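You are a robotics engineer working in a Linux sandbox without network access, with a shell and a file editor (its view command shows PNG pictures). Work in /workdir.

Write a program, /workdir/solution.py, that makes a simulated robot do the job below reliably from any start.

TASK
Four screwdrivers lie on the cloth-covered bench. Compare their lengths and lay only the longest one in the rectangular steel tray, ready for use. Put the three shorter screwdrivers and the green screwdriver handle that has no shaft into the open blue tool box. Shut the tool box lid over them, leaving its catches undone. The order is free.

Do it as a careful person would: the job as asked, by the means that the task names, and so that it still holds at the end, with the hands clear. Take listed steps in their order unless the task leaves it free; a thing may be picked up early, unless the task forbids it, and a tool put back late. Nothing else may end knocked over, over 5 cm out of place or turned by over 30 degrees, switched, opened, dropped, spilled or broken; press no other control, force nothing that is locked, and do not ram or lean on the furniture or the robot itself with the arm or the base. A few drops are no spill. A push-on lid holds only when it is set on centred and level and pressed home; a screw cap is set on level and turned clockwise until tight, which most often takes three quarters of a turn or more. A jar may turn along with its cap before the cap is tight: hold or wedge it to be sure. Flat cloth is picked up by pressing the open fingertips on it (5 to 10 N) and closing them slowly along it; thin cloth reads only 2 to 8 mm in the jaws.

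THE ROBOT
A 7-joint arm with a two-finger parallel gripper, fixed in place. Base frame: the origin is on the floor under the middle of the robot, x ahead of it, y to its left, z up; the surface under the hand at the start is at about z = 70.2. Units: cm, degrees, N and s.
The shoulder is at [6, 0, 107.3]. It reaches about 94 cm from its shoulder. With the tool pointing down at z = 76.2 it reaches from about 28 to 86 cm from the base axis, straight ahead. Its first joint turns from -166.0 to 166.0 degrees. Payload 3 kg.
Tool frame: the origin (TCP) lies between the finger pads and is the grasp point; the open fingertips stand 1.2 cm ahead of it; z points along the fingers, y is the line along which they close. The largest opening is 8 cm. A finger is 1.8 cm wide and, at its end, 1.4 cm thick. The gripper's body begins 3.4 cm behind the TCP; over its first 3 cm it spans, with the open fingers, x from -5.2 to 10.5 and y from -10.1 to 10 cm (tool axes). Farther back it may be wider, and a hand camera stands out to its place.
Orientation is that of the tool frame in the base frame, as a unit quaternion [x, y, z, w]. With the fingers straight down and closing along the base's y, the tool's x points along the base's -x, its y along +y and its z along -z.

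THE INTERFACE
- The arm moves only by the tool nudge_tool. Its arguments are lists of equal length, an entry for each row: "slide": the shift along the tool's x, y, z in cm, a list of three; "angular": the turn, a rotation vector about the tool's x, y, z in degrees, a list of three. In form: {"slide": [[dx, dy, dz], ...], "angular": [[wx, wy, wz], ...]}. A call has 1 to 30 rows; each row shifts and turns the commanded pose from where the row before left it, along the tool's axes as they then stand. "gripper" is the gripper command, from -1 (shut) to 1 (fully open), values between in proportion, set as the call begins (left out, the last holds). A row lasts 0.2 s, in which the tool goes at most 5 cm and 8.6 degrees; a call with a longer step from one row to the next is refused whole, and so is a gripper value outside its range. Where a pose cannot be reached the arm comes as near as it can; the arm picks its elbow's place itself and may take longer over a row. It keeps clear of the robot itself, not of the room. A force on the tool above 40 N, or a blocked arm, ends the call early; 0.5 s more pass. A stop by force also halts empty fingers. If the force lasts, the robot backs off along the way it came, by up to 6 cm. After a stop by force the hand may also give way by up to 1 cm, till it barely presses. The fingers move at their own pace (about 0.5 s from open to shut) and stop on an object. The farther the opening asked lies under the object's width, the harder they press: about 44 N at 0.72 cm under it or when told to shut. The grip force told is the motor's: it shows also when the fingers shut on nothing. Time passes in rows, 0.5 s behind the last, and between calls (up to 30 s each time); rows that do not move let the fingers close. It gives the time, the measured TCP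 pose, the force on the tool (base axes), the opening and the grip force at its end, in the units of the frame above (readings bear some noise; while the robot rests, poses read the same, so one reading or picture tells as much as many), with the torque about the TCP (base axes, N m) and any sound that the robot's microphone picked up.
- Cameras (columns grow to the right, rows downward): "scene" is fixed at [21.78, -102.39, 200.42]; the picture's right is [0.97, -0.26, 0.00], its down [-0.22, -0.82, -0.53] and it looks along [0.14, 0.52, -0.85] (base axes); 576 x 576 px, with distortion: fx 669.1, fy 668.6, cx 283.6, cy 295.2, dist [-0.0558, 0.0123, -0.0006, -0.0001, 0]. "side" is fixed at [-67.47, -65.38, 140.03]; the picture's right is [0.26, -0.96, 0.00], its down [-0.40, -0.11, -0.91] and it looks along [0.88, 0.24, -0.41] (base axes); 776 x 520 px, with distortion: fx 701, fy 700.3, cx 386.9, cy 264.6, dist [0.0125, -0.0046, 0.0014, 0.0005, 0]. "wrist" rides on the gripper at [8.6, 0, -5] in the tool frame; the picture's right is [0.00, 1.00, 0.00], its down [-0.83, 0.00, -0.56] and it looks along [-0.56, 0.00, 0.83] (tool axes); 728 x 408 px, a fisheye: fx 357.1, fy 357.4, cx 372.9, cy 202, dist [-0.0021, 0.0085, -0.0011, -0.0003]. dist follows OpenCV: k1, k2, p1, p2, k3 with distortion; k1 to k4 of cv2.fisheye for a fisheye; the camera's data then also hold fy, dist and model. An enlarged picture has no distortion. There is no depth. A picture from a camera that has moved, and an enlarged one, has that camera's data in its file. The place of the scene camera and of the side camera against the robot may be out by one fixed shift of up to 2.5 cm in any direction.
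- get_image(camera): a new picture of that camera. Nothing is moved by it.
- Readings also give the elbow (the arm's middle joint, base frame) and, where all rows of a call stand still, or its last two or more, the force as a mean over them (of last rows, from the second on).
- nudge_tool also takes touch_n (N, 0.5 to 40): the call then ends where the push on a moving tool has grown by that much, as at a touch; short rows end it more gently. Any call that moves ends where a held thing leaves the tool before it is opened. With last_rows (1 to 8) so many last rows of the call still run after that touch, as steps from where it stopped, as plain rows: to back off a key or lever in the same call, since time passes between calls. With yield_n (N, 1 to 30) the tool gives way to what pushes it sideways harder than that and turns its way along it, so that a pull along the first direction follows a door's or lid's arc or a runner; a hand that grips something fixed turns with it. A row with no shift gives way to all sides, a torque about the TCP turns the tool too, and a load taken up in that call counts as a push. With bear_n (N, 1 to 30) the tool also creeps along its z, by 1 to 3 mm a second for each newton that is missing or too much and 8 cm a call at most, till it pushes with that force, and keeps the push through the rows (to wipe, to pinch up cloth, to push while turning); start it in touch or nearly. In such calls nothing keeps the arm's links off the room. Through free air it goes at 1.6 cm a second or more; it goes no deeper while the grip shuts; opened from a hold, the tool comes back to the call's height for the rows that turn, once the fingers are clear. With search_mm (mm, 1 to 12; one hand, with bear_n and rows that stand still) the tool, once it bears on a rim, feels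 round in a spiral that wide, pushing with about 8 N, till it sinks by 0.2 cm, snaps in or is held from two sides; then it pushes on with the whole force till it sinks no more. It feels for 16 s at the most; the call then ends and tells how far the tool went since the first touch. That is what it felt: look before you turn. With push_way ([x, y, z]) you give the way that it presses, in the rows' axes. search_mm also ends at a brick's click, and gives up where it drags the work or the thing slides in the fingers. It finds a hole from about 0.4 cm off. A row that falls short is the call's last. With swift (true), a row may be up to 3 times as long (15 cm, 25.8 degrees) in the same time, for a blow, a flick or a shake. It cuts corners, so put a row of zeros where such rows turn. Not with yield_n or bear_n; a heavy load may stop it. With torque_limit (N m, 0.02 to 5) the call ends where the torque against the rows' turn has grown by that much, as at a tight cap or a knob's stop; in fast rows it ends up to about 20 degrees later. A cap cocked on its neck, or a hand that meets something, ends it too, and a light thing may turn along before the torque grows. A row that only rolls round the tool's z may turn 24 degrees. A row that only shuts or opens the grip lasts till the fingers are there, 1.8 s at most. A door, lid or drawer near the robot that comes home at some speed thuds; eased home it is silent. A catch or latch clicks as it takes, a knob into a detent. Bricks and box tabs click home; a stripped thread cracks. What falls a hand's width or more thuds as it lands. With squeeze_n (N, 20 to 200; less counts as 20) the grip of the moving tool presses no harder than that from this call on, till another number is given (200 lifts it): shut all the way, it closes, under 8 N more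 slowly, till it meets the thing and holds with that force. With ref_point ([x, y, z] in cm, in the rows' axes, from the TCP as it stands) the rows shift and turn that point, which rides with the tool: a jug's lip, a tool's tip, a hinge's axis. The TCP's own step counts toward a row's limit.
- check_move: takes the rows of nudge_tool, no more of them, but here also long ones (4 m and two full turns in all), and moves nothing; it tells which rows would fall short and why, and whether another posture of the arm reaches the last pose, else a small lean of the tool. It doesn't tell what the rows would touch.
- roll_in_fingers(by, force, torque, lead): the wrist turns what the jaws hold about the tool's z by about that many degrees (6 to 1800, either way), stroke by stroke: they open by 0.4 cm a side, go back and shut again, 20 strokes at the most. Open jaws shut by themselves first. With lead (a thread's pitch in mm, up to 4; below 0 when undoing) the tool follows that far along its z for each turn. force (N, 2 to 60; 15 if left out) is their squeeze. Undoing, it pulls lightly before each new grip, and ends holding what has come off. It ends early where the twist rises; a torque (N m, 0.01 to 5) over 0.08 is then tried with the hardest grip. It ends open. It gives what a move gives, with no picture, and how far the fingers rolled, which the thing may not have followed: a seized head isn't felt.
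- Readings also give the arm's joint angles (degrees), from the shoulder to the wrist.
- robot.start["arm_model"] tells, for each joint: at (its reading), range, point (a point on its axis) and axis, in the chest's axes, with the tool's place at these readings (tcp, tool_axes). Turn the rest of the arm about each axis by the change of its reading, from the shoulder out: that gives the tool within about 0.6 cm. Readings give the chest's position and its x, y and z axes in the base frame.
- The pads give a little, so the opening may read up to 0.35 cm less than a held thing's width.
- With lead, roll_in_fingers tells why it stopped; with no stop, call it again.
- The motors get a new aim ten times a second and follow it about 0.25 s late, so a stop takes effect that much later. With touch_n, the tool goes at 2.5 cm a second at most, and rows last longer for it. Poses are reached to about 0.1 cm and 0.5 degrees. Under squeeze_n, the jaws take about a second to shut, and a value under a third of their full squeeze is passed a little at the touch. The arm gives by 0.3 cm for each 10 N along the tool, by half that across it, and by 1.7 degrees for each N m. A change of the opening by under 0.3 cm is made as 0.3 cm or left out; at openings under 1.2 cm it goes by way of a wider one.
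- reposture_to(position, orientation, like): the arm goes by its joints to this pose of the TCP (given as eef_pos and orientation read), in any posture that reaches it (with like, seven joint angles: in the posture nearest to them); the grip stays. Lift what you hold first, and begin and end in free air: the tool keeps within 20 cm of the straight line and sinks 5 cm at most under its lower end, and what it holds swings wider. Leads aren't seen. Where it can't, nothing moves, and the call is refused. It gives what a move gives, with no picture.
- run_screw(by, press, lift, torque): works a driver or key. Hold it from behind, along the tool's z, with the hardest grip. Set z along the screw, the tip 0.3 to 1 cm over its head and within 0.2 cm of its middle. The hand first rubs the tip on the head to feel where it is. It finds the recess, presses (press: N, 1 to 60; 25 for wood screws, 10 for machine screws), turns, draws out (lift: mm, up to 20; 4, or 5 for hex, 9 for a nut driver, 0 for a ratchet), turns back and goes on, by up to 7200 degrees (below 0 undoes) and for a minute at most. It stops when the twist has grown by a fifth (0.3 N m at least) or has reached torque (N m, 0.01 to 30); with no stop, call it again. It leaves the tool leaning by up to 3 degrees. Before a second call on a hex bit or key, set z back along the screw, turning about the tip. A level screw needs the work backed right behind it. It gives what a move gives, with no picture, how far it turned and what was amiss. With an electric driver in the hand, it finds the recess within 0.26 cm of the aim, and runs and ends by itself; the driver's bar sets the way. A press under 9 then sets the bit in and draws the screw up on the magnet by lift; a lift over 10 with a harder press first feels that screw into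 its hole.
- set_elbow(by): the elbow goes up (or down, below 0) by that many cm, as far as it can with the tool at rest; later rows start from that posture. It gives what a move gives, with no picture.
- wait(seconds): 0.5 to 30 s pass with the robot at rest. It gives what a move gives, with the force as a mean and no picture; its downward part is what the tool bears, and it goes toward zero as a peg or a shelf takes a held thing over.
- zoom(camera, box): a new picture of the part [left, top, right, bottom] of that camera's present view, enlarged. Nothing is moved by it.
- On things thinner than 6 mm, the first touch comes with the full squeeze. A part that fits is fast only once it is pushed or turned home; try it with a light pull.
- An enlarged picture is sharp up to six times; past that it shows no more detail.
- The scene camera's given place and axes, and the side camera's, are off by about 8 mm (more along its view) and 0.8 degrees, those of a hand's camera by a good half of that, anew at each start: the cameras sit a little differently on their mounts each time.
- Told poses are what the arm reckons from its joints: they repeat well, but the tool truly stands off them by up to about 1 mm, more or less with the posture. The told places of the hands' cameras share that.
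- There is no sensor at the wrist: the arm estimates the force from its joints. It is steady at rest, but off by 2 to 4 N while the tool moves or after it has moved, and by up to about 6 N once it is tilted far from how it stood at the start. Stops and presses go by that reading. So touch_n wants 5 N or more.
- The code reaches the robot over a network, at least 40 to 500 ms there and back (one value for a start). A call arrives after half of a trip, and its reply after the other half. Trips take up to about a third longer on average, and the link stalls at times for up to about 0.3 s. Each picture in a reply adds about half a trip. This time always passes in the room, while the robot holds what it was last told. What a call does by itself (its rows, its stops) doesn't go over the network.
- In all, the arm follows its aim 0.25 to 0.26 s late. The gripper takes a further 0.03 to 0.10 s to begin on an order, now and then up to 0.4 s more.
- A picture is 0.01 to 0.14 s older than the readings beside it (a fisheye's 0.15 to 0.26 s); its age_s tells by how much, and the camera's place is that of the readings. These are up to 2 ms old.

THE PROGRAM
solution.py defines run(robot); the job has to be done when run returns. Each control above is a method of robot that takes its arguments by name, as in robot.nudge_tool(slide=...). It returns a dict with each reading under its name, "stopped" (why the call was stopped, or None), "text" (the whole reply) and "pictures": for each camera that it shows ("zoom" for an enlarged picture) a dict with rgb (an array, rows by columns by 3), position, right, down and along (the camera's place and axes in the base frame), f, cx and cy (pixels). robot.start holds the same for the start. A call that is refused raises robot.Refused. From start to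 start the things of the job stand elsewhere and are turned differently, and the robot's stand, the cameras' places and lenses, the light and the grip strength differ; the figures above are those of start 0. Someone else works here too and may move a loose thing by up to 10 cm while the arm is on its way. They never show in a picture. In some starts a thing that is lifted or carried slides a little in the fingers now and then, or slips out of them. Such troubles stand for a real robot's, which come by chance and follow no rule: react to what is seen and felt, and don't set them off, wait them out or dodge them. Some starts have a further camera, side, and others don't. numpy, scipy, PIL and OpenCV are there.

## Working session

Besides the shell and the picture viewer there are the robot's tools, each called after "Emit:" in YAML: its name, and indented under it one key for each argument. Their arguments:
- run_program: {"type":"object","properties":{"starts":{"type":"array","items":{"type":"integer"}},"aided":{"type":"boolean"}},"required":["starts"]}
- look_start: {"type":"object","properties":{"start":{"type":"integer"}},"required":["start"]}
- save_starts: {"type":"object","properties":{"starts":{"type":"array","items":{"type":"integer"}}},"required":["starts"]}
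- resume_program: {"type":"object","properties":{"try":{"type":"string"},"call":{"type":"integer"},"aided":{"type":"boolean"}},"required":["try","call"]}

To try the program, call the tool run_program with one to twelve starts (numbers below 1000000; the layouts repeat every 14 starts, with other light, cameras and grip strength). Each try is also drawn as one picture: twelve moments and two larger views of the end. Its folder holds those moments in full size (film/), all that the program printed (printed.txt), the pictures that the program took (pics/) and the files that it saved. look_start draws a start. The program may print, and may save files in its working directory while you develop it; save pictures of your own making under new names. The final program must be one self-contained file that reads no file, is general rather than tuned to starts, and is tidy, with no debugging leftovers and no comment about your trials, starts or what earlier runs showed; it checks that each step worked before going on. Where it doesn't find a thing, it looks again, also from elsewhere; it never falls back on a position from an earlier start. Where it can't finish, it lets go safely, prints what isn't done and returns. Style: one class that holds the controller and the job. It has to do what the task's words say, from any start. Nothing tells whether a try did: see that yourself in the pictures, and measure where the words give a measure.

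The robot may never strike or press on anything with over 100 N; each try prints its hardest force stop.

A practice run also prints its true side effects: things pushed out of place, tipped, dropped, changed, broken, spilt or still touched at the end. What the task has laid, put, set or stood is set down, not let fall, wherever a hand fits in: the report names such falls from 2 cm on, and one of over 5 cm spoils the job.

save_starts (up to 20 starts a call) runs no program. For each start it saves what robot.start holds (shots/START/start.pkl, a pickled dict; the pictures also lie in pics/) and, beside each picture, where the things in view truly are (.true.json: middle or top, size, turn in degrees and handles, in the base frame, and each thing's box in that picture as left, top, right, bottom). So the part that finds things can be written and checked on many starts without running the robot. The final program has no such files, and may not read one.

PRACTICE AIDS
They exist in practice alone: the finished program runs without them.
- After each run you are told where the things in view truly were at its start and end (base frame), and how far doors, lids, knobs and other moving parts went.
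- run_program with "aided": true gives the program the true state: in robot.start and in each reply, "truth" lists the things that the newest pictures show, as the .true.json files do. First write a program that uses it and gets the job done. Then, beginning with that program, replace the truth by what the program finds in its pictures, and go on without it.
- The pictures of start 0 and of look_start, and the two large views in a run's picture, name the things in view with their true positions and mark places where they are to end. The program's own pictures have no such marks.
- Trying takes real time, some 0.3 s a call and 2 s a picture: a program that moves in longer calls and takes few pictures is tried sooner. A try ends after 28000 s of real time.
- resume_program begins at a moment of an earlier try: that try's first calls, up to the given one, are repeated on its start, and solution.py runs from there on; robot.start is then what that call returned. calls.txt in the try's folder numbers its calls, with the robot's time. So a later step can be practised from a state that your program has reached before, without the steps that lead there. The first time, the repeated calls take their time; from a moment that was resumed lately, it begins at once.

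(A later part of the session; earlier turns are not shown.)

```bash
cd /workdir; cat dev/parts/5_plan.py
```

```text
    # ---- The arm and what is in its way ----

    def forward(self, joints):
        """The TCP, the tool's axes, and a point and the direction of each joint's axis."""
        axes, shift = np.broadcast_to(np.eye(3), (*joints.shape[:-1], 3, 3)), 0
        points, lines = [], []
        for point, line, angle in zip(self.joint_points, self.joint_axes, np.moveaxis(joints - self.rest, -1, 0)):
            points.append(axes @ point + shift)
            lines.append(axes @ line)
            axes = axes @ turn(line, angle)
            shift = points[-1] - axes @ point
        return axes @ self.rest_tcp + shift, axes @ self.rest_axes, np.stack(points, -2), np.stack(lines, -2)

    def inverse(self, tcp, axes, swivel):
        """Joint angles for tool poses with the third joint at swivel, and the cost of missing
        the pose or of nearing a joint's limit."""
        bearing = np.degrees(np.arctan2(tcp[..., 1] - self.shoulder[1], tcp[..., 0] - self.shoulder[0]))
        spin = (bearing - np.degrees(np.arctan2(-axes[..., 0, 1], axes[..., 1, 1])) + 225) % 360 - 225
        joints = np.stack(np.broadcast_arrays(bearing - .6 * swivel, 30., swivel, 90., 0., 55., spin), -1)
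        low, high = np.maximum(self.low + 2, [-180] * 3 + [30] + [-360] * 3), self.high - 2
        free = [0, 1, 3, 4, 5, 6]
        for _ in range(9):
            at, facing, points, lines = self.forward(joints)
            error = np.concatenate([tcp - at, 10 * np.cross(facing, axes, axis=-2).sum(-1)], -1)
            slopes = np.concatenate([np.cross(lines, at[..., None, :] - points), 20 * lines], -1)[..., free, :]
            change = np.linalg.solve(slopes @ slopes.swapaxes(-1, -2) + np.eye(6), slopes @ error[..., None])[..., 0]
            joints[..., free] += np.degrees(change) / np.maximum(np.abs(change).max(-1, keepdims=True) / .45, 1)
            joints = np.clip(joints, low, high)
        at, facing = self.forward(joints)[:2]
        miss = np.linalg.norm(tcp - at, axis=-1) + 14 * np.linalg.norm(facing - axes, axis=(-1, -2))
        tight = over(10 - np.minimum(joints - low, high - joints)) ** 2
        return joints, 150 * over(miss, .03) + .04 * tight.sum(-1) + (swivel / 40) ** 2

    @staticmethod
    def gripping(opening, grip=None):
        """Balls for the fingers and for what they hold, in the tool frame."""
        finger = FINGER + np.multiply.outer(opening, [[0, .5, 0, 0]])
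        parts = [finger, finger * [1, -1, 1, 1]] + ([grip.load] if grip else [])
        shape = np.broadcast_shapes(*(part.shape[:-2] for part in parts))
        return np.concatenate([np.broadcast_to(part, shape + part.shape[-2:]) for part in parts], -2)

    @staticmethod
    def tool_balls(tool):
        """Balls for a tool, with x along it from the butt."""
        handle = np.linspace(tool.radius, tool.handle - tool.radius, 5)
        shaft = np.linspace(tool.handle + 1, max(tool.length, tool.handle + 4.3) - .3, 5 * tool.shaft)
        return np.array([(x, 0, 0, tool.radius) for x in handle] + [(x, 0, 0, .35) for x in shaft])

    def body(self, joints, tip):
        """Balls for the forearm, the hand and then the given ones at its tip, in the base frame."""
        tcp, axes, points, lines = self.forward(joints)
        forearm = balls_in(points[..., 4, :], np.stack([-lines[..., 4, :], lines[..., 5, :], 0 * tcp], -1),
                           np.insert(FOREARM, 2, 0, axis=1))
        return np.concatenate([forearm, balls_in(tcp, axes, HAND), balls_in(tcp, axes, tip)], -2)

    def gaps(self, balls):
        """How far balls are from all that stands on or about the bench."""
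        cells = np.moveaxis(balls[..., :3] - MAP_CORNER, -1, 0)
        return ndimage.map_coordinates(self.field, cells, order=1, mode='nearest') - balls[..., 3]

    def crowding(self, balls, room=1.):
        """The cost of an arm, as body gives it, coming close to things; more room may be asked."""
        gaps = self.gaps(balls)
        arm = len(FOREARM) + len(HAND)
        gaps[..., :arm] = np.minimum(gaps, balls[..., 2] - balls[..., 3] - self.bench)[..., :arm]
        wanted = np.full(gaps.shape[-1], 1.7)
        wanted[:len(FOREARM)], wanted[arm:arm + 2 * len(FINGER)] = 2.8, .9
        lack = over(room * wanted - gaps) ** 2
        return .4 * lack.sum(-1) + 3 * lack.max(-1) + 100 * over(-gaps.min(-1))

    def lid_blocks(self, angle):
        """The lid's shell and its carrying handle, as (centre, axes, half sizes, rounding)."""
        hinge, axes = self.lid_frame(self.box.place, self.box.yaw, angle)
        return [(hinge + axes @ [0, -9, 1.2], axes, [*LID_HALF, 1.2], .3),
                (hinge + axes @ [0, -9, 3.2], axes, [*LID_HALF - .3, 2], 1.5),
                (hinge + axes @ [0, -9, 7.3], axes, [7, 1, 2.1], .8)]

    def blocks(self, tools, lid=True):
        """The tray's and the box's walls, the catches, the lid and these tools as blocks."""
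        blocks = self.lid_blocks(self.box.lid) if lid else []
        for holder in (self.tray, self.box):
            axes, straight = turn(Z, holder.yaw), holder.outer - holder.corner
            for side in turn(Z, np.arange(0, 360, 45)):
                outward = np.rint(side[:2, 0])
                centre = np.append(outward * straight + side[:2, 0] * (holder.corner - .2), holder.rim / 2)
                half = [.2, .41 * holder.corner + straight[outward == 0].sum(), holder.rim / 2]
                blocks.append((holder.place + axes @ centre, axes @ side, half, 0))
        axes = turn(Z, self.box.yaw)
        blocks += [(self.box.place + axes @ [x, -11.5, 6.6], axes, [2.2, 2.8, .9], 0) for x in (-10, 10)]
        for tool in [tool for tool in tools if tool.butt is not None]:
            axes, length = turn(Z, tool.yaw), self.tool_balls(tool)[-1, 0] + .3
            blocks += [(tool.butt + axes[:, 0] * span / 2, axes, [span / 2, radius, radius], radius)
                       for span, radius in ((tool.handle, tool.radius), (length, .35))]
        return blocks

    @staticmethod
    def with_blocks(field, blocks):
        """A map of distances with these blocks drawn in."""
        field = field.copy()
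        for centre, axes, half, rounding in blocks:
            reach = np.abs(axes) @ half + 11
            first, last = (np.clip(centre - MAP_CORNER + sign * reach, 0, MAP_SHAPE).astype(int) for sign in (-1, 1))
            window = tuple(map(slice, first, last))
            cells = np.moveaxis(np.mgrid[window], 0, -1) + MAP_CORNER
            field[window] = np.minimum(field[window], block_gap((cells - centre) @ axes, half, rounding))
        return field

    def map_clutter(self):
        """Distances to all but the things of the job. A surface is solid down to the bench, or a
        slab if there was a view under it. The wall and its ledge stand right behind the box."""
        known = self.with_blocks(np.full(MAP_SHAPE, 20, np.float32), self.blocks(self.tools))
        cells = np.moveaxis(np.indices(MAP_SHAPE), 0, -1) + MAP_CORNER
        inside = (self.margin(self.box, cells) > 0) | (self.margin(self.tray, cells) > 1.5) & (cells[..., 2] < self.bench + 8)
        surface = self.surface & (known > 2) & ~inside
        labels, _ = ndimage.label(surface, np.ones((3, 3, 3)))
        surface &= (np.bincount(labels.ravel()) >= 15)[labels]
        under = np.maximum.accumulate(surface[..., ::-1], axis=2)[..., ::-1]
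        slab = ndimage.maximum_filter1d(surface, 5, origin=-2)
        overhang = np.maximum.accumulate(self.seen_through, axis=2) | (cells[..., 2] < self.bench + 4)
        solid = surface | (slab | under & ~overhang) & ~self.seen_through & (known > 2)
        wall = max(centre[0] + np.abs(axes[0]) @ half for centre, axes, half, _ in self.blocks([]))
        self.clutter = self.with_blocks(ndimage.distance_transform_edt(~solid).astype(np.float32) - .6, [
            (np.array([wall + 10, 0, 100]), np.eye(3), [10, 150, 60], 0),
            (np.array([wall + 10, 0, 150]), np.eye(3), [21, 150, 31], 0),
            (self.shoulder - [2, 0, 15], np.eye(3), [12, 11, 30], 8)])

    def update_field(self, without=None, lid=True):
        self.field = self.with_blocks(self.clutter, self.blocks([t for t in self.tools if t is not without], lid))

    # ---- Planning ----

    def optimise(self, cost, rounds, size=120, **bounds):
        """Differential evolution. cost takes arrays of trial values by name and gives their
        costs and the plans that they stand for; the best plan is returned."""
        low, high = np.array(list(bounds.values()), float).T

        def rate(trials):
            return cost(SimpleNamespace(**dict(zip(bounds, np.moveaxis(low + trials * (high - low), -1, 0)))))

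        pool = self.random.random((12 * size, len(bounds)))
        costs = rate(pool)[0]
        keep = np.argsort(costs)[:size]
        pool, costs = pool[keep], costs[keep]
        for _ in range(rounds):
            leaders = pool[np.argsort(costs)[self.random.integers(size // 5, size=size)]]
            first, second = pool[self.random.integers(size, size=(2, size))]
            stride = self.random.uniform(.3, .9, (size, 1))
            trials = np.clip(pool + stride * (leaders - pool + first - second), 0, 1)
            trials = np.where(self.random.random(pool.shape) < .8, trials, pool)
            rates = rate(trials)[0]
            pool[rates < costs], costs = trials[rates < costs], np.minimum(rates, costs)
        best, plan = rate(pool[costs.argmin()])
        return SimpleNamespace(cost=float(best), **plan)

    def make_grip(self, tool, flip, along, depth, pitch):
        """A grip across the handle, so far from the butt and so deep along the fingers, with the
        camera toward the tip or (flip) the butt. It holds the hand's pose in the tool's frame."""
        axes = aim(180 * flip, pitch)
        tcp = along[..., None] * X - depth[..., None] * axes[..., 2]
        back = axes.swapaxes(-1, -2)
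        load = balls_in(-apply(back, tcp), back, self.tool_balls(tool))
        near = np.linalg.norm(load[..., None, :3] - HAND[:, :3], axis=-1) - load[..., 3:] - HAND[:, 3]
        cost = 30 * over(.5 - near.min((-1, -2))) + 6 * depth + 10 * over(depth, .5) ** 2 + (pitch / 35) ** 2
        return SimpleNamespace(tool=tool, flip=flip, along=along, tcp=tcp, axes=axes, load=load, cost=cost)

    def stance(self, grip, butt, axes, swivel, floor, opening):
        """The arm with its hand on a tool that lies so, and the cost of that and of the last
        stretch of the way there."""
        tcp, hand = butt + apply(axes, grip.tcp), axes @ grip.axes
        joints, cost = self.inverse(tcp, hand, swivel)
        dip = np.abs(hand[..., 2, :])
        lowest = tcp[..., 2] - dip @ [.9, 1.4, 1.2] - dip[..., 1] * opening / 2
        cost = cost + 100 * over(floor + .03 - lowest) + 30 * over(floor + .2 - lowest) ** 2
        for failed in self.blocked:
            apart = np.linalg.norm(tcp - failed.tcp, axis=-1) / 6 + np.linalg.norm(hand - failed.axes, axis=(-1, -2))
            cost = cost + 40 * over(1 - apart)
        near = tcp + 3 * axes[..., 2]
        return SimpleNamespace(tcp=tcp, axes=hand, near=near, joints=joints, swivel=swivel, butt=butt,
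                               tool_axes=axes, opening=opening, cost=cost)

    def rate_pick(self, grip, roll, skew, left, right, swivel):
        """The stance for a pick, rolled about the handle and skew to it, with that much play to
        its left and right. The fingers square the tool up as they shut."""
        tool, slant = grip.tool, np.radians(np.abs(skew))
        axes = turn(Z, tool.yaw + skew) @ turn(X, roll)
        centred = tool.butt + grip.along[..., None] * (turn(Z, tool.yaw)[:, 0] - axes[..., 0])
        butt = centred + (left - right)[..., None] / 2 * axes[..., 1]
        opening = 2 * tool.radius / np.cos(slant) + 1.8 * np.tan(slant) + left + right
        pick = self.stance(grip, butt, axes, swivel, tool.butt[2] - tool.rise, opening)
        balls = self.body(pick.joints, self.gripping(opening, grip))
        shut = self.gaps(balls_in(centred + apply(axes, grip.tcp), pick.axes, self.gripping(2 * tool.radius - .4)))
        pick.gap = np.minimum(self.gaps(balls[..., :-len(self.tool_balls(tool)), :]).min(-1), shut.min(-1))
        pick.cost += 100 * over(-shut.min(-1))
        pick.cost += self.crowding(balls) + (roll / 12) ** 2 + np.abs(skew) * tool.length / 50 + (skew / 15) ** 2
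        balls[..., :3] += (pick.near - pick.tcp)[..., None, :]
        pick.cost += .5 * self.crowding(balls) + 12 * ((.8 - left) ** 2 + (.8 - right) ** 2)
        pick.choice = roll, skew, left, right, swivel
        return pick

    def rate_put(self, grip, trial, slot):
        tool, holder = grip.tool, grip.tool.home
        outline = self.tool_balls(tool)
        ends = np.array([0, outline[-1, 0] + outline[-1, 3]])
        axes = turn(Z, trial.yaw + 180 * grip.flip) @ turn(Y, trial.slope) @ turn(X, trial.roll)
        fall = trial.drop + ends[1] / 2 * np.abs(axes[..., 2, 0])
        spot = np.stack([trial.x, trial.y, holder.floor + tool.rise + fall], -1)
        butt = holder.place + spot @ turn(Z, holder.yaw).T - ends[1] / 2 * axes[..., 0]
        put = self.stance(grip, butt, axes, trial.swivel, self.bench + holder.floor, 2 * tool.radius + .8)
        tips = (butt[..., None, :] + ends[:, None] * axes[..., None, :, 0] - holder.place) @ turn(Z, holder.yaw)
        spare = holder.inner - np.abs(tips[..., :2])
        put.cost += 100 * over(.3 - spare.min((-1, -2))) + .7 * (over(2.6 - spare) ** 2).sum((-1, -2))
        put.cost += 5 * fall + 12 * over(fall, 1.7) + 100 * over(fall, 4.2) + (trial.roll / 12) ** 2
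        put.cost += .25 * (trial.x - slot) ** 2
        balls = self.body(put.joints, self.gripping(put.opening, grip))
        put.cost += self.crowding(balls)
        for height in range(0, int(holder.rim), 4):
            lift = put.near - put.tcp + height * Z
            put.cost += .3 * self.crowding(balls + np.insert(lift, 3, 0, axis=-1)[..., None, :])
        put.fall = fall
        return put

    def plan_transfer(self, tool, slot, grip=None):
        """The grip, the pick and the set-down of a tool; only the set-down if the grip is given."""
        def cost(trial):
            plan = dict(grip=grip or self.make_grip(tool, flip, trial.along, trial.depth, trial.pitch))
            plan['put'] = self.rate_put(plan['grip'], trial, slot)
            if not grip:
                plan['pick'] = self.rate_pick(plan['grip'], trial.pick_roll, trial.skew, trial.left,
                                              trial.right, trial.pick_swivel)
            return sum(part.cost for part in plan.values()), plan

        bounds = dict(x=(-10, 10), y=(-3, 3), slope=(-30, 30), roll=(-25, 25), drop=(0, 4), swivel=(-70, 70))
        if not grip:
            bounds.update(along=tool.grip, depth=(-.35, .9), pitch=(-20, 45), pick_roll=(-25, 25),
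                          skew=(-35, 35), left=(.2, .9), right=(.2, .9), pick_swivel=(-70, 70))
        plans = []
        for yaw in (-90, 90):
            for flip in (grip.flip,) if grip else (0, 1):
                plans.append(self.optimise(cost, 70, yaw=(yaw, yaw + 180), **bounds))
        self.dbg = [round(plan.cost, 1) for plan in plans]
        return min(plans, key=lambda plan: plan.cost)

    def plan_shove(self, tool):
        """How to bear on a hemmed-in handle with shut fingers, and the shift that rolls it free."""
        lying = turn(Z, tool.yaw)
        shifts = np.multiply.outer([[1, 2, 3, 4], [-1, -2, -3, -4]], lying[:, 1])
        room = self.gaps(balls_in(tool.butt + shifts, lying, self.tool_balls(tool))).min(-1)
        shift = shifts[np.minimum.accumulate(room[:, 1:], 1).sum(1).argmax(), -1]

        def cost(trial):
            grip = self.make_grip(tool, 0, trial.along, np.array(tool.radius + 1.2), trial.pitch)
            axes = turn(Z, tool.yaw + trial.skew) @ turn(X, trial.roll)
            butt = tool.butt + trial.along[..., None] * (lying[:, 0] - axes[..., 0])
            stance = self.stance(grip, butt, axes, trial.swivel, tool.butt[2] - tool.rise, 0)
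            balls = self.body(stance.joints, self.gripping(0))
            total = stance.cost + (trial.pitch / 10) ** 2 + (trial.roll / 10) ** 2
            total += sum(self.crowding(balls + np.append(way, 0)) for way in (3 * Z, 0 * Z, shift - tool.rise * Z))
            return total, dict(grip=grip, stance=stance, shift=shift)

        return self.optimise(cost, 30, 50, along=tool.grip, skew=(-180, 180), pitch=(-30, 45),
                             roll=(-25, 25), swivel=(-70, 70))

    def plan_hover(self, grip, stance):
        """A pose over a stance with a free way down, from which the camera sees the handle."""
        ends = stance.butt + np.outer([-1.5, grip.tool.handle + 2.5], stance.tool_axes[:, 0])

        def cost(trial):
            offset = np.stack([trial.x, trial.y, trial.z], -1)
            way = stance.near + offset[..., None, :] * np.linspace(.25, 1, 4)[:, None]
            joints, strain = self.inverse(way, stance.axes, stance.swivel)
            balls = self.body(joints, self.gripping(stance.opening, grip))
            rays = (ends - way[..., -1:, :]) @ stance.axes - CAMERA
            off_axis = np.degrees(np.arctan2(-rays[..., 0], rays[..., 2])) - CAMERA_PITCH
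            hidden = over(np.abs(off_axis + 2), 24) ** 2 + over(60 * np.abs(unit(rays)[..., 1]), 25) ** 2
            total = (strain + self.crowding(balls)).mean(-1) + .1 * self.crowding(balls[..., -1, :, :], 2)
            total += .05 * hidden.sum(-1) + .03 * ((offset - 9 * Z) ** 2).sum(-1)
            return total, dict(tcp=way[..., -1, :], joints=joints[..., -1, :])

        return self.optimise(cost, 15, 30, x=(-14, 14), y=(-14, 14), z=(2, 16))

    def plan_look(self, point, distance, bearing):
        """Joint angles for a clear view down on a point, from about that bearing."""
        def cost(trial):
            lean = turn(Z, trial.bearing) @ turn(Y, trial.lean)
            axes = lean @ aim(trial.spin, CAMERA_PITCH + 5)
            sight = point + np.linspace(8, distance, 12)[:, None] * lean[..., None, :, 2]
            joints, strain = self.inverse(sight[..., -1, :] - axes @ CAMERA, axes, trial.swivel)
            total = strain + self.crowding(self.body(joints, self.tip()), 2)
            total += 5 * over(2 - self.gaps(np.insert(sight, 3, 0, axis=-1))).sum(-1)
            total += .003 * np.abs(joints - self.state['joint angles']).sum(-1)
            return total + 20 * np.linalg.norm(lean[..., 2] - wanted, axis=-1) ** 2, dict(joints=joints)

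        wanted = (turn(Z, bearing) @ turn(Y, 12))[:, 2]
        return self.optimise(cost, 25, 50, bearing=(0, 360), lean=(0, 50), spin=(0, 360), swivel=(-40, 40)).joints

    def plan_lid(self):
        """How to pinch one of the lid's keepers by its ends and lead it down. The keeper can swivel
        between the fingers, so the hand need follow only a part of the lid's turn."""
        def arc(trial, count):
            share = np.linspace(0, 1, count)
            angles = self.box.lid + np.multiply.outer(trial.end - self.box.lid, share)
            pitch = np.stack([trial.first, trial.middle, trial.last], -1) @ [
                (1 - share) ** 2, 2 * share * (1 - share), share ** 2]
            hinge, lid = self.lid_frame(self.box.place, self.box.yaw, angles)
            axes = aim(self.box.yaw + facing, pitch)
            return hinge + lid @ (KEEPER * [side, 1, 1]) - .65 * axes[..., 2], axes, angles, lid

        def cost(trial):
            tcp, axes, angles, lid = arc(trial, 7)
            swivelled = np.degrees(np.arccos(np.clip((axes[..., 2] * lid[..., 1]).sum(-1), -1, 1)))
            order = [0, *range(7), 6]
            tcp, axes, angles = tcp[..., order, :], axes[..., order, :, :], angles[..., order]
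            tcp[..., [0, -1], :] -= 5 * axes[..., 2][..., [0, -1], :]
            joints, strain = self.inverse(tcp, axes, trial.swivel[..., None])
            balls = self.body(joints, self.gripping(KEEPER_WIDTH + 2))
            arm = balls[..., :len(FOREARM) + len(HAND), :]
            to_lid = np.min([block_gap((arm[..., :3] - centre[..., None, :]) @ turned, half, rounding)
                             for centre, turned, half, rounding in self.lid_blocks(angles)], 0) - arm[..., 3]
            each = strain + self.crowding(balls, 1.3) + 8 * over(1.5 - to_lid.min(-1)) ** 2
            total = each.mean(-1) + each.max(-1) + 1.2 * trial.end + 4 * over(swivelled.max(-1), 80)
            total += .008 * (over(swivelled[..., [0, -1]], 35) ** 2).sum(-1)
            total += .01 * np.ptp(joints, axis=-2).sum(-1)
            whole = arc(trial, 30) if trial.end.ndim == 0 else [None] * 3
            return total, dict(start=joints[..., 0, :], tcp=whole[0], axes=whole[1], end=trial.end)

        plans = []
        for side in (-1, 1):
            for facing in (-90, 90):
                plans.append(self.optimise(cost, 35, 40, first=(-70, 80), middle=(-70, 80), last=(-70, 80),
                                           end=(0, 50), swivel=(-50, 50)))
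        self.dbg = [round(plan.cost, 1) for plan in plans]
        return min(plans, key=lambda plan: plan.cost)

    def rate_leg(self, first, second):
        """The cost of going straight from some joint angles to others, and the gaps on the way.
        A load is kept low."""
        joints = np.linspace(*np.broadcast_arrays(first, second), 32, axis=-2)
        balls = self.body(joints, self.tip())
        height = (balls[..., 2] - balls[..., 3]).min(-1) - self.bench
        each = self.crowding(balls, 2) + over(6 - height) ** 2 + over(joints[..., 3], 162)
        length = np.linalg.norm(np.diff(balls[..., -1, :3], axis=-2), axis=-1).sum(-1)
        total = each.max(-1) + each.mean(-1) + length * (.03 + .003 * bool(self.held) * height.mean(-1))
        return total, self.gaps(balls).min(-1)

    def plan_stop(self, end, beyond):
        """The best joint angles to pass through between a crowded end of a way and a stop beyond."""
        def cost(trial):
            joints = np.stack(list(vars(trial).values()), -1)
            return self.rate_leg(end, joints)[0] + self.rate_leg(joints, beyond)[0], dict(joints=joints)

        spans = np.clip(end + np.outer([-1, 1], [35, 60, 25, 60, 35, 60, 70]), self.low + 5, self.high - 5)
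        return self.optimise(cost, 30, 30, **dict(zip('abcdefg', spans.T))).joints

    def plan_way(self, goal):
        """Joint angles to pass through on the way to a goal: straight there, or by way of poses
        that are raised and drawn in over either end. Where that is tight, any stops may serve."""
        ends = np.array([self.state['joint angles'], goal])
        tcp, axes = self.forward(ends)[:2]
        shifts = np.array([(up, back) for up in (0, 4, 8, 13, 19, 26, 34) for back in (0, 9, 20)])
        inward = unit((self.shoulder - tcp) * [1, 1, 0])
        spots = tcp[:, None] + shifts[:, :1] * Z + shifts[:, 1:] * inward[:, None]
        stops = self.inverse(spots, axes[:, None], ends[:, 2:3])[0]
        stops[:, 0] = ends
        total = (self.rate_leg(ends[0], stops[0])[0][:, None] + self.rate_leg(stops[1], ends[1])[0]
                 + self.rate_leg(stops[0][:, None], stops[1])[0])
        i, j = np.unravel_index(total.argmin(), total.shape)
        way = np.array([ends[0], stops[0, i], stops[1, j], ends[1]])
        costs, gaps = self.rate_leg(way[:-1], way[1:])
        self.dbg = [shifts[i], shifts[j], total.min(), gaps.min()]
        for _ in range(3):
            if gaps.min() > min(gaps[0, 0] - .3, gaps[-1, -1] - .3, 1.6):
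                break
            other = way.copy()
            if gaps.argmin() < gaps.size / 2:
                other[1] = self.plan_stop(way[0], way[2])
            else:
                other[2] = self.plan_stop(way[3], way[1])
            other_costs, other_gaps = self.rate_leg(other[:-1], other[1:])
            if other_costs.sum() < costs.sum():
                way, costs, gaps = other, other_costs, other_gaps
            self.dbg += [costs.sum(), gaps.min()]
        if gaps.min() < min(gaps[0, 0] - .3, 0):
            raise RuntimeError('there is no free way')
        return way
```

```bash
cd /workdir; cat dev/parts/6_move.py
```

```text
    # ---- Moving ----

    @property
    def tcp(self):
        return np.array(self.state['eef_pos'])

    @property
    def axes(self):
        return Rotation.from_quat(self.state['orientation']).as_matrix()

    def tip(self):
        return self.gripping(self.state['gripper_width'], self.held)

    def command(self, control, **arguments):
        """Run one control and return why it stopped, if it did. A load that is gone is an error."""
        try:
            self.state = control(**arguments)
        except self.robot.Refused as refusal:
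            raise RuntimeError(f'a move was refused ({refusal})') from None
        if self.held and self.state['gripper_width'] < self.held.tool.rise:
            tool, self.held = self.held.tool, None
            tool.butt = np.append(self.tcp[:2], self.bench + tool.rise)
            raise RuntimeError('it slipped out of the fingers')
        return self.state['stopped']

    def set_fingers(self, opening, squeeze=200):
        self.command(self.robot.nudge_tool, slide=[[0, 0, 0]], angular=[[0, 0, 0]],
                     gripper=float(np.clip(opening / 4 - 1, -1, 1)), squeeze_n=squeeze)
        self.command(self.robot.wait, seconds=.5)
        return self.state['gripper_width']

    def travel(self, goal):
        """Go to joint angles through free air."""
        way = self.plan_way(goal)
        for first, second in zip(way, way[1:]):
            pieces = int(np.ceil(over(np.abs(second - first) / ([45] * 6 + [150]), .005).max()))
            for joints in np.linspace(first, second, pieces + 1)[1:]:
                tcp, axes = self.forward(joints)[:2]
                stopped = self.command(self.robot.reposture_to, position=tcp.tolist(), like=joints.tolist(),
                                       orientation=Rotation.from_matrix(axes).as_quat().tolist())
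                if stopped:
                    raise RuntimeError(f'the arm was stopped on its way ({stopped})')

    def glide(self, points, axes, touch, stride=1.5):
        """Move the TCP along straight lines till it's at the last point or feels a push of touch
        newtons. Returns how far it ends from that point."""
        at, facing = self.tcp, self.axes
        slides, turns = [], []
        for point, wanted in zip(points, np.broadcast_to(axes, (len(points), 3, 3))):
            twist = Rotation.from_matrix(facing.T @ wanted).as_rotvec(degrees=True)
            rows = int(max(np.linalg.norm(point - at) / stride, np.linalg.norm(twist) / 5)) + 1
            for _ in range(rows):
                slides.append(((point - at) @ facing / rows).tolist())
                turns.append((twist / rows).tolist())
                facing = facing @ Rotation.from_rotvec(twist / rows, degrees=True).as_matrix()
            at = point
        for first in range(0, len(slides), 30):
            if self.command(self.robot.nudge_tool, slide=slides[first:first + 30],
                            angular=turns[first:first + 30], touch_n=touch):
                break
        return np.linalg.norm(self.tcp - at)

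    def lookout(self, bearing, radius, height, outward, spin=0):
        """A picture from high over the bench, with the camera turned outward from straight down."""
        axes = aim(bearing + spin + 180, CAMERA_PITCH - outward)
        place = np.append(self.shoulder[:2], self.bench + height) + radius * turn(Z, bearing)[:, 0]
        self.travel(self.inverse(place - axes @ CAMERA, axes, 0.)[0])
        return self.photo()

    def look_at(self, point, distance, bearing):
        self.travel(self.plan_look(point, distance, bearing))
        return self.photo()

    def bearing(self, point):
        return np.degrees(np.arctan2(*(point - self.shoulder)[1::-1]))
```

```bash
cd /workdir; cat dev/parts/7_job.py; cat dev/trace.py
```

```text
    # ---- Looking about ----

    def sweep(self, bearings):
        """A near and a far row of pictures round the robot, and the middle and reach of what they show."""
        near = [self.lookout(bearing, 40, 48, 10) for bearing in bearings]
        far = [self.lookout(bearing, 47, 52, 36) for bearing in reversed(bearings)][::-1]
        sides = 90 * np.sin(np.radians([bearings[0] - 15, bearings[-1] + 5]))
        return near, far, np.array([54, sides.mean(), self.bench]), (42, np.ptp(sides) / 2)

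    def survey(self):
        """Calibrate, map the room and find all things of the job."""
        self.set_fingers(0)
        spun = [self.lookout(-40, 34, 42, 10, 45), self.lookout(-40, 40, 38, 0, -50)]
        for bearings in SWEEPS:
            near, far, centre, reach = self.sweep(bearings)
            self.calibrate(spun + near[1::2] + far[2::3])
            self.map_room([*zip(near, near[1:]), *zip(far, far[1:])])
            if self.find_box(near + far, centre + 10 * X, np.add(reach, 12)) and self.find_tray(near + far, centre, reach):
                break
        else:
            raise RuntimeError('the tool box or the tray is not to be seen')
        spots = [self.find_tool(tool, near + far, centre, reach) for tool in self.tools]
        for tool in self.tools:
            if tool.seen and tool.shaft:
                tool.length = self.measure(tool, near + far)
        self.map_clutter()
        for tool, spot in zip(self.tools, spots):
            if (not tool.seen or tool.shaft and tool.length < 1.4 * tool.handle) and not self.seek(tool, spot):
                raise RuntimeError(f'the {tool.colour} tool is not to be seen')

    def inspect(self, tool, spot):
        """Look for a tool about a spot, from three sides."""
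        self.update_field()
        views = [self.look_at(spot, 34, self.bearing(spot) + side) for side in (180, 60, -60)]
        found = self.find_tool(tool, views, spot, 16)
        if tool.seen and tool.shaft and self.support(found) == self.bench:
            tool.length = max(tool.length, self.measure(tool, views))
        return tool.seen

    def seek(self, tool, spot):
        """Find a tool again: about a spot, in the box and the tray, then all over the bench."""
        if any(self.inspect(tool, place) for place in (spot, self.box.place, self.tray.place)):
            return True
        for bearings in SWEEPS:
            near, far, centre, reach = self.sweep(bearings)
            if self.inspect(tool, self.find_tool(tool, near + far, centre, reach)):
                return True
        return False

    def check_tray(self):
        """Take the tray's place anew, and return the views."""
        views = self.look_into(self.tray)
        self.find_tray(views, self.tray.place, 12, .25)
        return views

    def check_box(self):
        """Take the box's place and its lid's angle anew."""
        box = self.box
        self.update_field()
        views = [self.lookout(self.bearing(box.place) + side, 47, 50, 36) for side in (-16, 0, 16)]
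        pose = self.fit_box(views, box.place + 14 * Z,
                            [(*box.place[:2], box.yaw, angle) for angle in (box.lid, 0, 50, 100)])
        if pose is None:
            raise RuntimeError('the tool box is not to be seen')
        box.place, box.yaw, box.lid = np.append(pose[:2], self.bench), *pose[2:]

    def look_into(self, holder):
        self.update_field()
        return [self.look_at(holder.place, 34, self.bearing(holder.place) + side) for side in (90, -90)]

    def tray_stayed(self):
        """Whether the tray is still seen where it was."""
        score, place, yaw = self.match_tray([self.photo()], self.tray.place, 12)
        moved = np.linalg.norm((place - self.tray.place)[:2])
        return score > .2 and moved < 2 and abs((yaw - self.tray.yaw + 90) % 180 - 90) < 6

    @staticmethod
    def middle(tool):
        return tool.butt + tool.handle / 2 * turn(Z, tool.yaw)[:, 0]

    def at_home(self, tool):
        """Whether a tool was last seen lying wholly inside the tray or box that it belongs in."""
        span = [0, tool.length] if tool.home is self.tray else [tool.handle / 2]
        return tool.seen and self.margin(tool.home, tool.butt + np.outer(span, turn(Z, tool.yaw)[:, 0])).min() > .4

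    # ---- The job ----

    def plan(self, tool):
        self.update_field(without=tool)
        return self.plan_transfer(tool, tool.slot, self.held)

    def go_over(self, grip, stance):
        """Go to a pose over a stance, and return its TCP."""
        hover = self.plan_hover(grip, stance)
        self.travel(hover.joints)
        return hover.tcp

    def shove(self, tool):
        """Roll a tool away from what hems it in. False if there is no way to."""
        plan = self.plan_shove(tool)
        if plan.cost > COST_LIMIT or self.at_home(tool):
            return False
        stance = plan.stance
        self.set_fingers(0)
        hover = self.go_over(plan.grip, stance)
        tool.seen, self.blocked = False, []
        if self.glide([stance.near, stance.tcp], stance.axes, 9) < .6:
            self.command(self.robot.nudge_tool, slide=[(plan.shift @ stance.axes / 14).tolist()] * 14,
                         angular=[[0, 0, 0]] * 14, bear_n=5)
        self.glide([self.tcp + 3 * Z, hover], stance.axes, 20)
        return True

    def pick(self, tool):
        """Go over a tool, make sure of its place, and lift it. Returns the plan for it, or None
        if it had to be rolled free first."""
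        for _ in range(4):
            plan = self.plan(tool)
            if (plan.pick.gap < 0 or len(self.blocked) > 1) and self.shove(tool):
                return None
            if plan.cost > COST_LIMIT:
                raise RuntimeError('the hand has no room')
            self.set_fingers(plan.pick.opening)
            hover = self.go_over(plan.grip, plan.pick)
            middle, yaw = self.middle(tool), tool.yaw
            self.find_tool(tool, [self.photo()], middle, 12, expected=True)
            if not tool.seen:
                raise RuntimeError('it is not where it was')
            if np.linalg.norm(self.middle(tool) - middle) < 1.2 and abs((tool.yaw - yaw + 180) % 360 - 180) < 14:
                break
        else:
            raise RuntimeError('its place is unsure')
        pick = plan.pick = self.rate_pick(plan.grip, *plan.pick.choice)
        tool.seen = tool.laid = False
        reached = self.glide([pick.near, pick.tcp], pick.axes, 9) < .4
        if reached and 2 * tool.rise - .6 < self.set_fingers(0) < 2 * tool.radius + .35:
            self.held, self.blocked = plan.grip, []
        else:
            self.blocked.append(pick)
            self.set_fingers(pick.opening)
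        self.glide([pick.near, hover], pick.axes, 20)
        if not self.held:
            raise RuntimeError('the fingers missed it')
        return plan

    def put(self, stance, hover, slack):
        """Set the held tool down if the hand gets that close to the stance, and look how it lies."""
        tool = self.held.tool
        if self.glide([stance.near, stance.tcp], stance.axes, 9) < slack:
            self.held, self.blocked, tool.laid = None, [], True
            self.set_fingers(stance.opening)
        self.glide([stance.near, hover], stance.axes, 20)
        if self.held:
            self.blocked.append(stance)
            raise RuntimeError('it met something on the way down')
        tool.butt, tool.yaw = stance.butt, np.degrees(np.arctan2(*stance.tool_axes[1::-1, 0]))
        self.find_tool(tool, [self.photo()], self.middle(tool), 10, expected=True)

    def deliver(self, plan):
        """Set the held tool down where it belongs, looking at that place anew after a failure."""
        tool, put = plan.grip.tool, plan.put
        for attempt in range(3):
            try:
                if attempt:
                    self.check_tray() if tool.home is self.tray else self.check_box()
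                    put = self.plan(tool).put
                if put.cost > COST_LIMIT:
                    raise RuntimeError('the hand has no room')
                hover = self.go_over(plan.grip, put)
                if tool.home is self.tray and not attempt and not self.tray_stayed():
                    raise RuntimeError('the tray is not where it was')
                return self.put(put, hover, 1.5 + attempt / 2)
            except RuntimeError as trouble:
                if not self.held:
                    raise
                print(f'The {tool.colour} tool: {trouble}.')
        self.lay_back(plan.pick)

    def lay_back(self, pick):
        """Lay the held tool where it was taken from, or else lower it till it's borne."""
        try:
            self.put(pick, self.go_over(self.held, pick), 3)
        except RuntimeError:
            if self.held:
                self.glide([np.append(self.tcp[:2], self.bench)], self.axes, 9)
                self.held = None
                self.set_fingers(pick.opening)
                self.glide([self.tcp + 8 * Z], self.axes, 20)
        self.blocked = []

    def stow(self, tool):
        """Bring a tool to where it belongs, starting over after any mishap. One that fell there
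        is taken up again and set down."""
        self.blocked = []
        for _ in range(8):
            try:
                if not tool.seen and not self.seek(tool, self.middle(tool)):
                    return
                if tool.laid and self.at_home(tool):
                    return
                if plan := self.pick(tool):
                    self.deliver(plan)
            except RuntimeError as trouble:
                print(f'The {tool.colour} tool: {trouble}.')

    def check_stowed(self):
        """Look into the tray and the box, and return the tools that aren't lying there."""
        in_tray, in_box = self.check_tray(), self.look_into(self.box)
        for tool in self.tools:
            self.find_tool(tool, in_tray if tool.home is self.tray else in_box, self.middle(tool), 12, expected=True)
        return [tool for tool in self.tools if not self.at_home(tool)]

    def shut_lid(self):
        """Pinch a keeper, lead the lid down and let go, till the lid is seen to be shut."""
        for _ in range(4):
            try:
                self.check_box()
                if self.box.lid < 6:
                    return True
                self.update_field(lid=False)
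                plan = self.plan_lid()
                if plan.cost > COST_LIMIT:
                    raise RuntimeError('the hand has no room')
                self.update_field()
                self.set_fingers(KEEPER_WIDTH + 2)
                self.travel(plan.start)
                reached = self.glide(plan.tcp[:1], plan.axes[:1], 9) < .4
                if reached and abs(self.set_fingers(0, 20) - KEEPER_WIDTH) < .5:
                    self.glide(plan.tcp[1:], plan.axes[1:], 15)
                    self.box.lid = 0.
                self.set_fingers(KEEPER_WIDTH + 2)
                self.glide([self.tcp - 6 * self.axes[:, 2]], self.axes, 20)
            except RuntimeError as trouble:
                print(f'The lid: {trouble}.')
        return False

    def work(self):
        self.survey()
        longest = max((tool for tool in self.tools if tool.shaft), key=lambda tool: tool.length)
        rest = sorted((tool for tool in self.tools if tool is not longest), key=lambda tool: tool.radius)
        longest.home = self.tray
        for tool, slot in zip(rest, SLOTS):
            tool.home, tool.slot = self.box, slot * np.sign(turn(Z, self.box.yaw)[1, 0])
        left = [longest, *rest]
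        for _ in range(3):
            for tool in left:
                self.stow(tool)
            left = self.check_stowed()
            if not left:
                break
        for tool in left:
            print(f'Not done: the {tool.colour} tool was not seen lying in the {tool.home.name}.')
        if not self.shut_lid():
            print('Not done: the lid is not shut.')

    def run(self):
        try:
            self.work()
        except RuntimeError as trouble:
            print(f'Not done: the tools are not all stowed and the lid is not shut, as {trouble}.')


def run(robot):
    Job(robot).run()


import time as _time
_NAMES={'yellow':'large screwdriver','brown':'thin screwdriver','red':'short screwdriver','green':'screwdriver handle','blue':'stubby screwdriver'}
import builtins as _b
def print(*a):
    with open('log.txt','a') as f: _b.print(*a,file=f)
    if not str(a[0]).startswith((' ','cloth')): _b.print(*a)
def _r(x): return np.round(np.float64(x),2).tolist() if isinstance(x,(float,np.floating,np.ndarray)) else x
def _f(*a): print(*[_r(x) for x in a])
def _ang(R): return np.array([np.degrees(np.arctan2(R[1,0],R[0,0])),np.degrees(np.arcsin(R[2,0])),np.degrees(np.arctan2(-R[2,1],-R[2,2]))]).round()
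class _Spy:
    def __init__(s,r): s._r=r; s.start=r.start; s.Refused=r.Refused; s.n=0; s.T={}; s.busy=None
    def __getattr__(s,k):
        def g(**kw):
            s.n+=1; o=getattr(s._r,k)(**kw)
            names=[t['name'] for t in o.get('truth') or []]
            for t in o.get('truth') or []:
                if names.count(t['name'])>1 or t['name'] in ('nut','studded bracket','washer'): continue
                old=s.T.get(t['name']); s.T[t['name']]=t
                if old and 'centre' in t and t['name']!=s.busy and np.linalg.norm(np.subtract(old['centre'],t['centre']))>.25: _f('      T',s.n,t['name'],old['centre'],'->',t['centre'],t.get('yaw',t.get('now')),t.get('tilt',''))
            if o.get('stopped'): _f('   STOP',s.n,k,o['stopped'],o['eef_pos'],o['force'],o['gripper_width'])
            for line in o.get('text','').split('\n'):
                if 'sound' in line.lower() or 'heard' in line.lower(): _f('   SOUND',s.n,line)
            return o
        return g
import pickle as _pk,gzip as _gz
class _Dev(Job):
    def _save(s):
        d={k:v for k,v in s.__dict__.items() if k not in ('robot','field','dbg')}
        big={k:d.pop(k) for k in ('surface','seen_through','clutter','lens')}
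        if not hasattr(s,'_big'): s._big=1; big['clutter']=big['clutter'].astype(np.float16); _pk.dump(big,_gz.open('big.pkl.gz','wb',1))
        d.pop('_big',0); _pk.dump(d,open('state%03d.pkl'%s.robot.n,'wb'))
    def plan(s,*a): s._save(); return super().plan(*a)
    def shut_lid(s): s._save(); return super().shut_lid()
    def find_tool(s,tool,views,c,reach,**a):
        o=super().find_tool(tool,views,c,reach,**a); t=s.robot.T.get(_NAMES[tool.colour]); e=''
        if t:
            R=turn(Z,float(t['yaw'])); e=(((o-t['centre'])@R+[t['size'][0]/2-tool.handle/2,0,0]).round(1).tolist(),round((s.dbg[2]-t['yaw']+180)%360-180))
        _f('  find',s.robot.n,tool.colour,len(views),s.dbg[0],o[:2],s.dbg[2],e); return o
    def measure(s,tool,views):
        o=super().measure(tool,views); _f('  length',tool.colour,o); return o
    def find_tray(s,*a):
        o=super().find_tray(*a); _f('  tray',s.robot.n,*s.dbg); return o
    def fit_box(s,*a):
        o=super().fit_box(*a); _f('  box',s.robot.n,o,s.dbg[1] if o is not None else '',[(float(d[0]),float(d[2])) for d in s.dbg[0][:1]] if o is not None else ''); return o
    def plan_transfer(s,tool,*a):
        p=super().plan_transfer(tool,*a); gq=s.gaps(s.body(p.put.joints,s.gripping(p.put.opening,p.grip)))
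        _f('  plan',s.robot.n,tool.colour,s.dbg,'pick',*((np.array(p.pick.choice).round(1),_ang(p.pick.axes),p.pick.gap) if hasattr(p,'pick') else ()),'put',p.put.tcp.round(1),_ang(p.put.axes),'fall',p.put.fall,'gap',gq.min(),int(gq.argmin())); return p
    def plan_shove(s,t):
        p=super().plan_shove(t); _f('  SHOVE',s.robot.n,t.colour,p.cost,p.shift,_ang(p.stance.axes)); return p
    def go_over(s,*a):
        o=super().go_over(*a)
        if s.held and s.held.tool.home is s.box: s.photo()
        return o
    def plan_lid(s):
        p=super().plan_lid(); _f('  lidplan',s.robot.n,s.dbg,p.end,p.tcp[0],_ang(p.axes[0]),_ang(p.axes[-1])); return p
    def plan_way(s,g):
        o=super().plan_way(g)
        if s.dbg[-1]<1.5 or len(s.dbg)>4: _f('  tight way',s.robot.n,*s.dbg)
        return o
    def glide(s,*a):
        o=super().glide(*a)
        if o>.25: _f('  glide short',s.robot.n,o,s.state['force'])
        return o
    def command(s,c,**k):
        s.robot.busy=s.held and _NAMES[s.held.tool.colour]
        return super().command(c,**k)
    def inhand(s,tag):
        t=s.held and s.robot.T.get(_NAMES[s.held.tool.colour])
        if t:
            g=s.held; A=s.axes@g.axes.T; c=(np.array(t['centre'])-(s.tcp-A@g.tcp))@A-[t['size'][0]/2,0,0]
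            if not g.tool.shaft: c[0]=(c[0]+4.6)%9.2-4.6
            _f('  inhand',tag,s.robot.n,c.round(1),t.get('tilt'),s.state['gripper_width'])
    def photo(s):
        o=super().photo(); s.inhand(''); return o
    def set_fingers(s,w,*a):
        o=super().set_fingers(w,*a)
        if w==0: _f('  shut',s.robot.n,o,s.state['grip_force'],s.state['force'])
        return o
def run(robot):
    t=_time.time(); j=_Dev(_Spy(robot)); j.run(); _f('cloth',j.cloth); _f('end',j.robot.n,j.state['t'],_time.time()-t,j.mount,j.bench)
```

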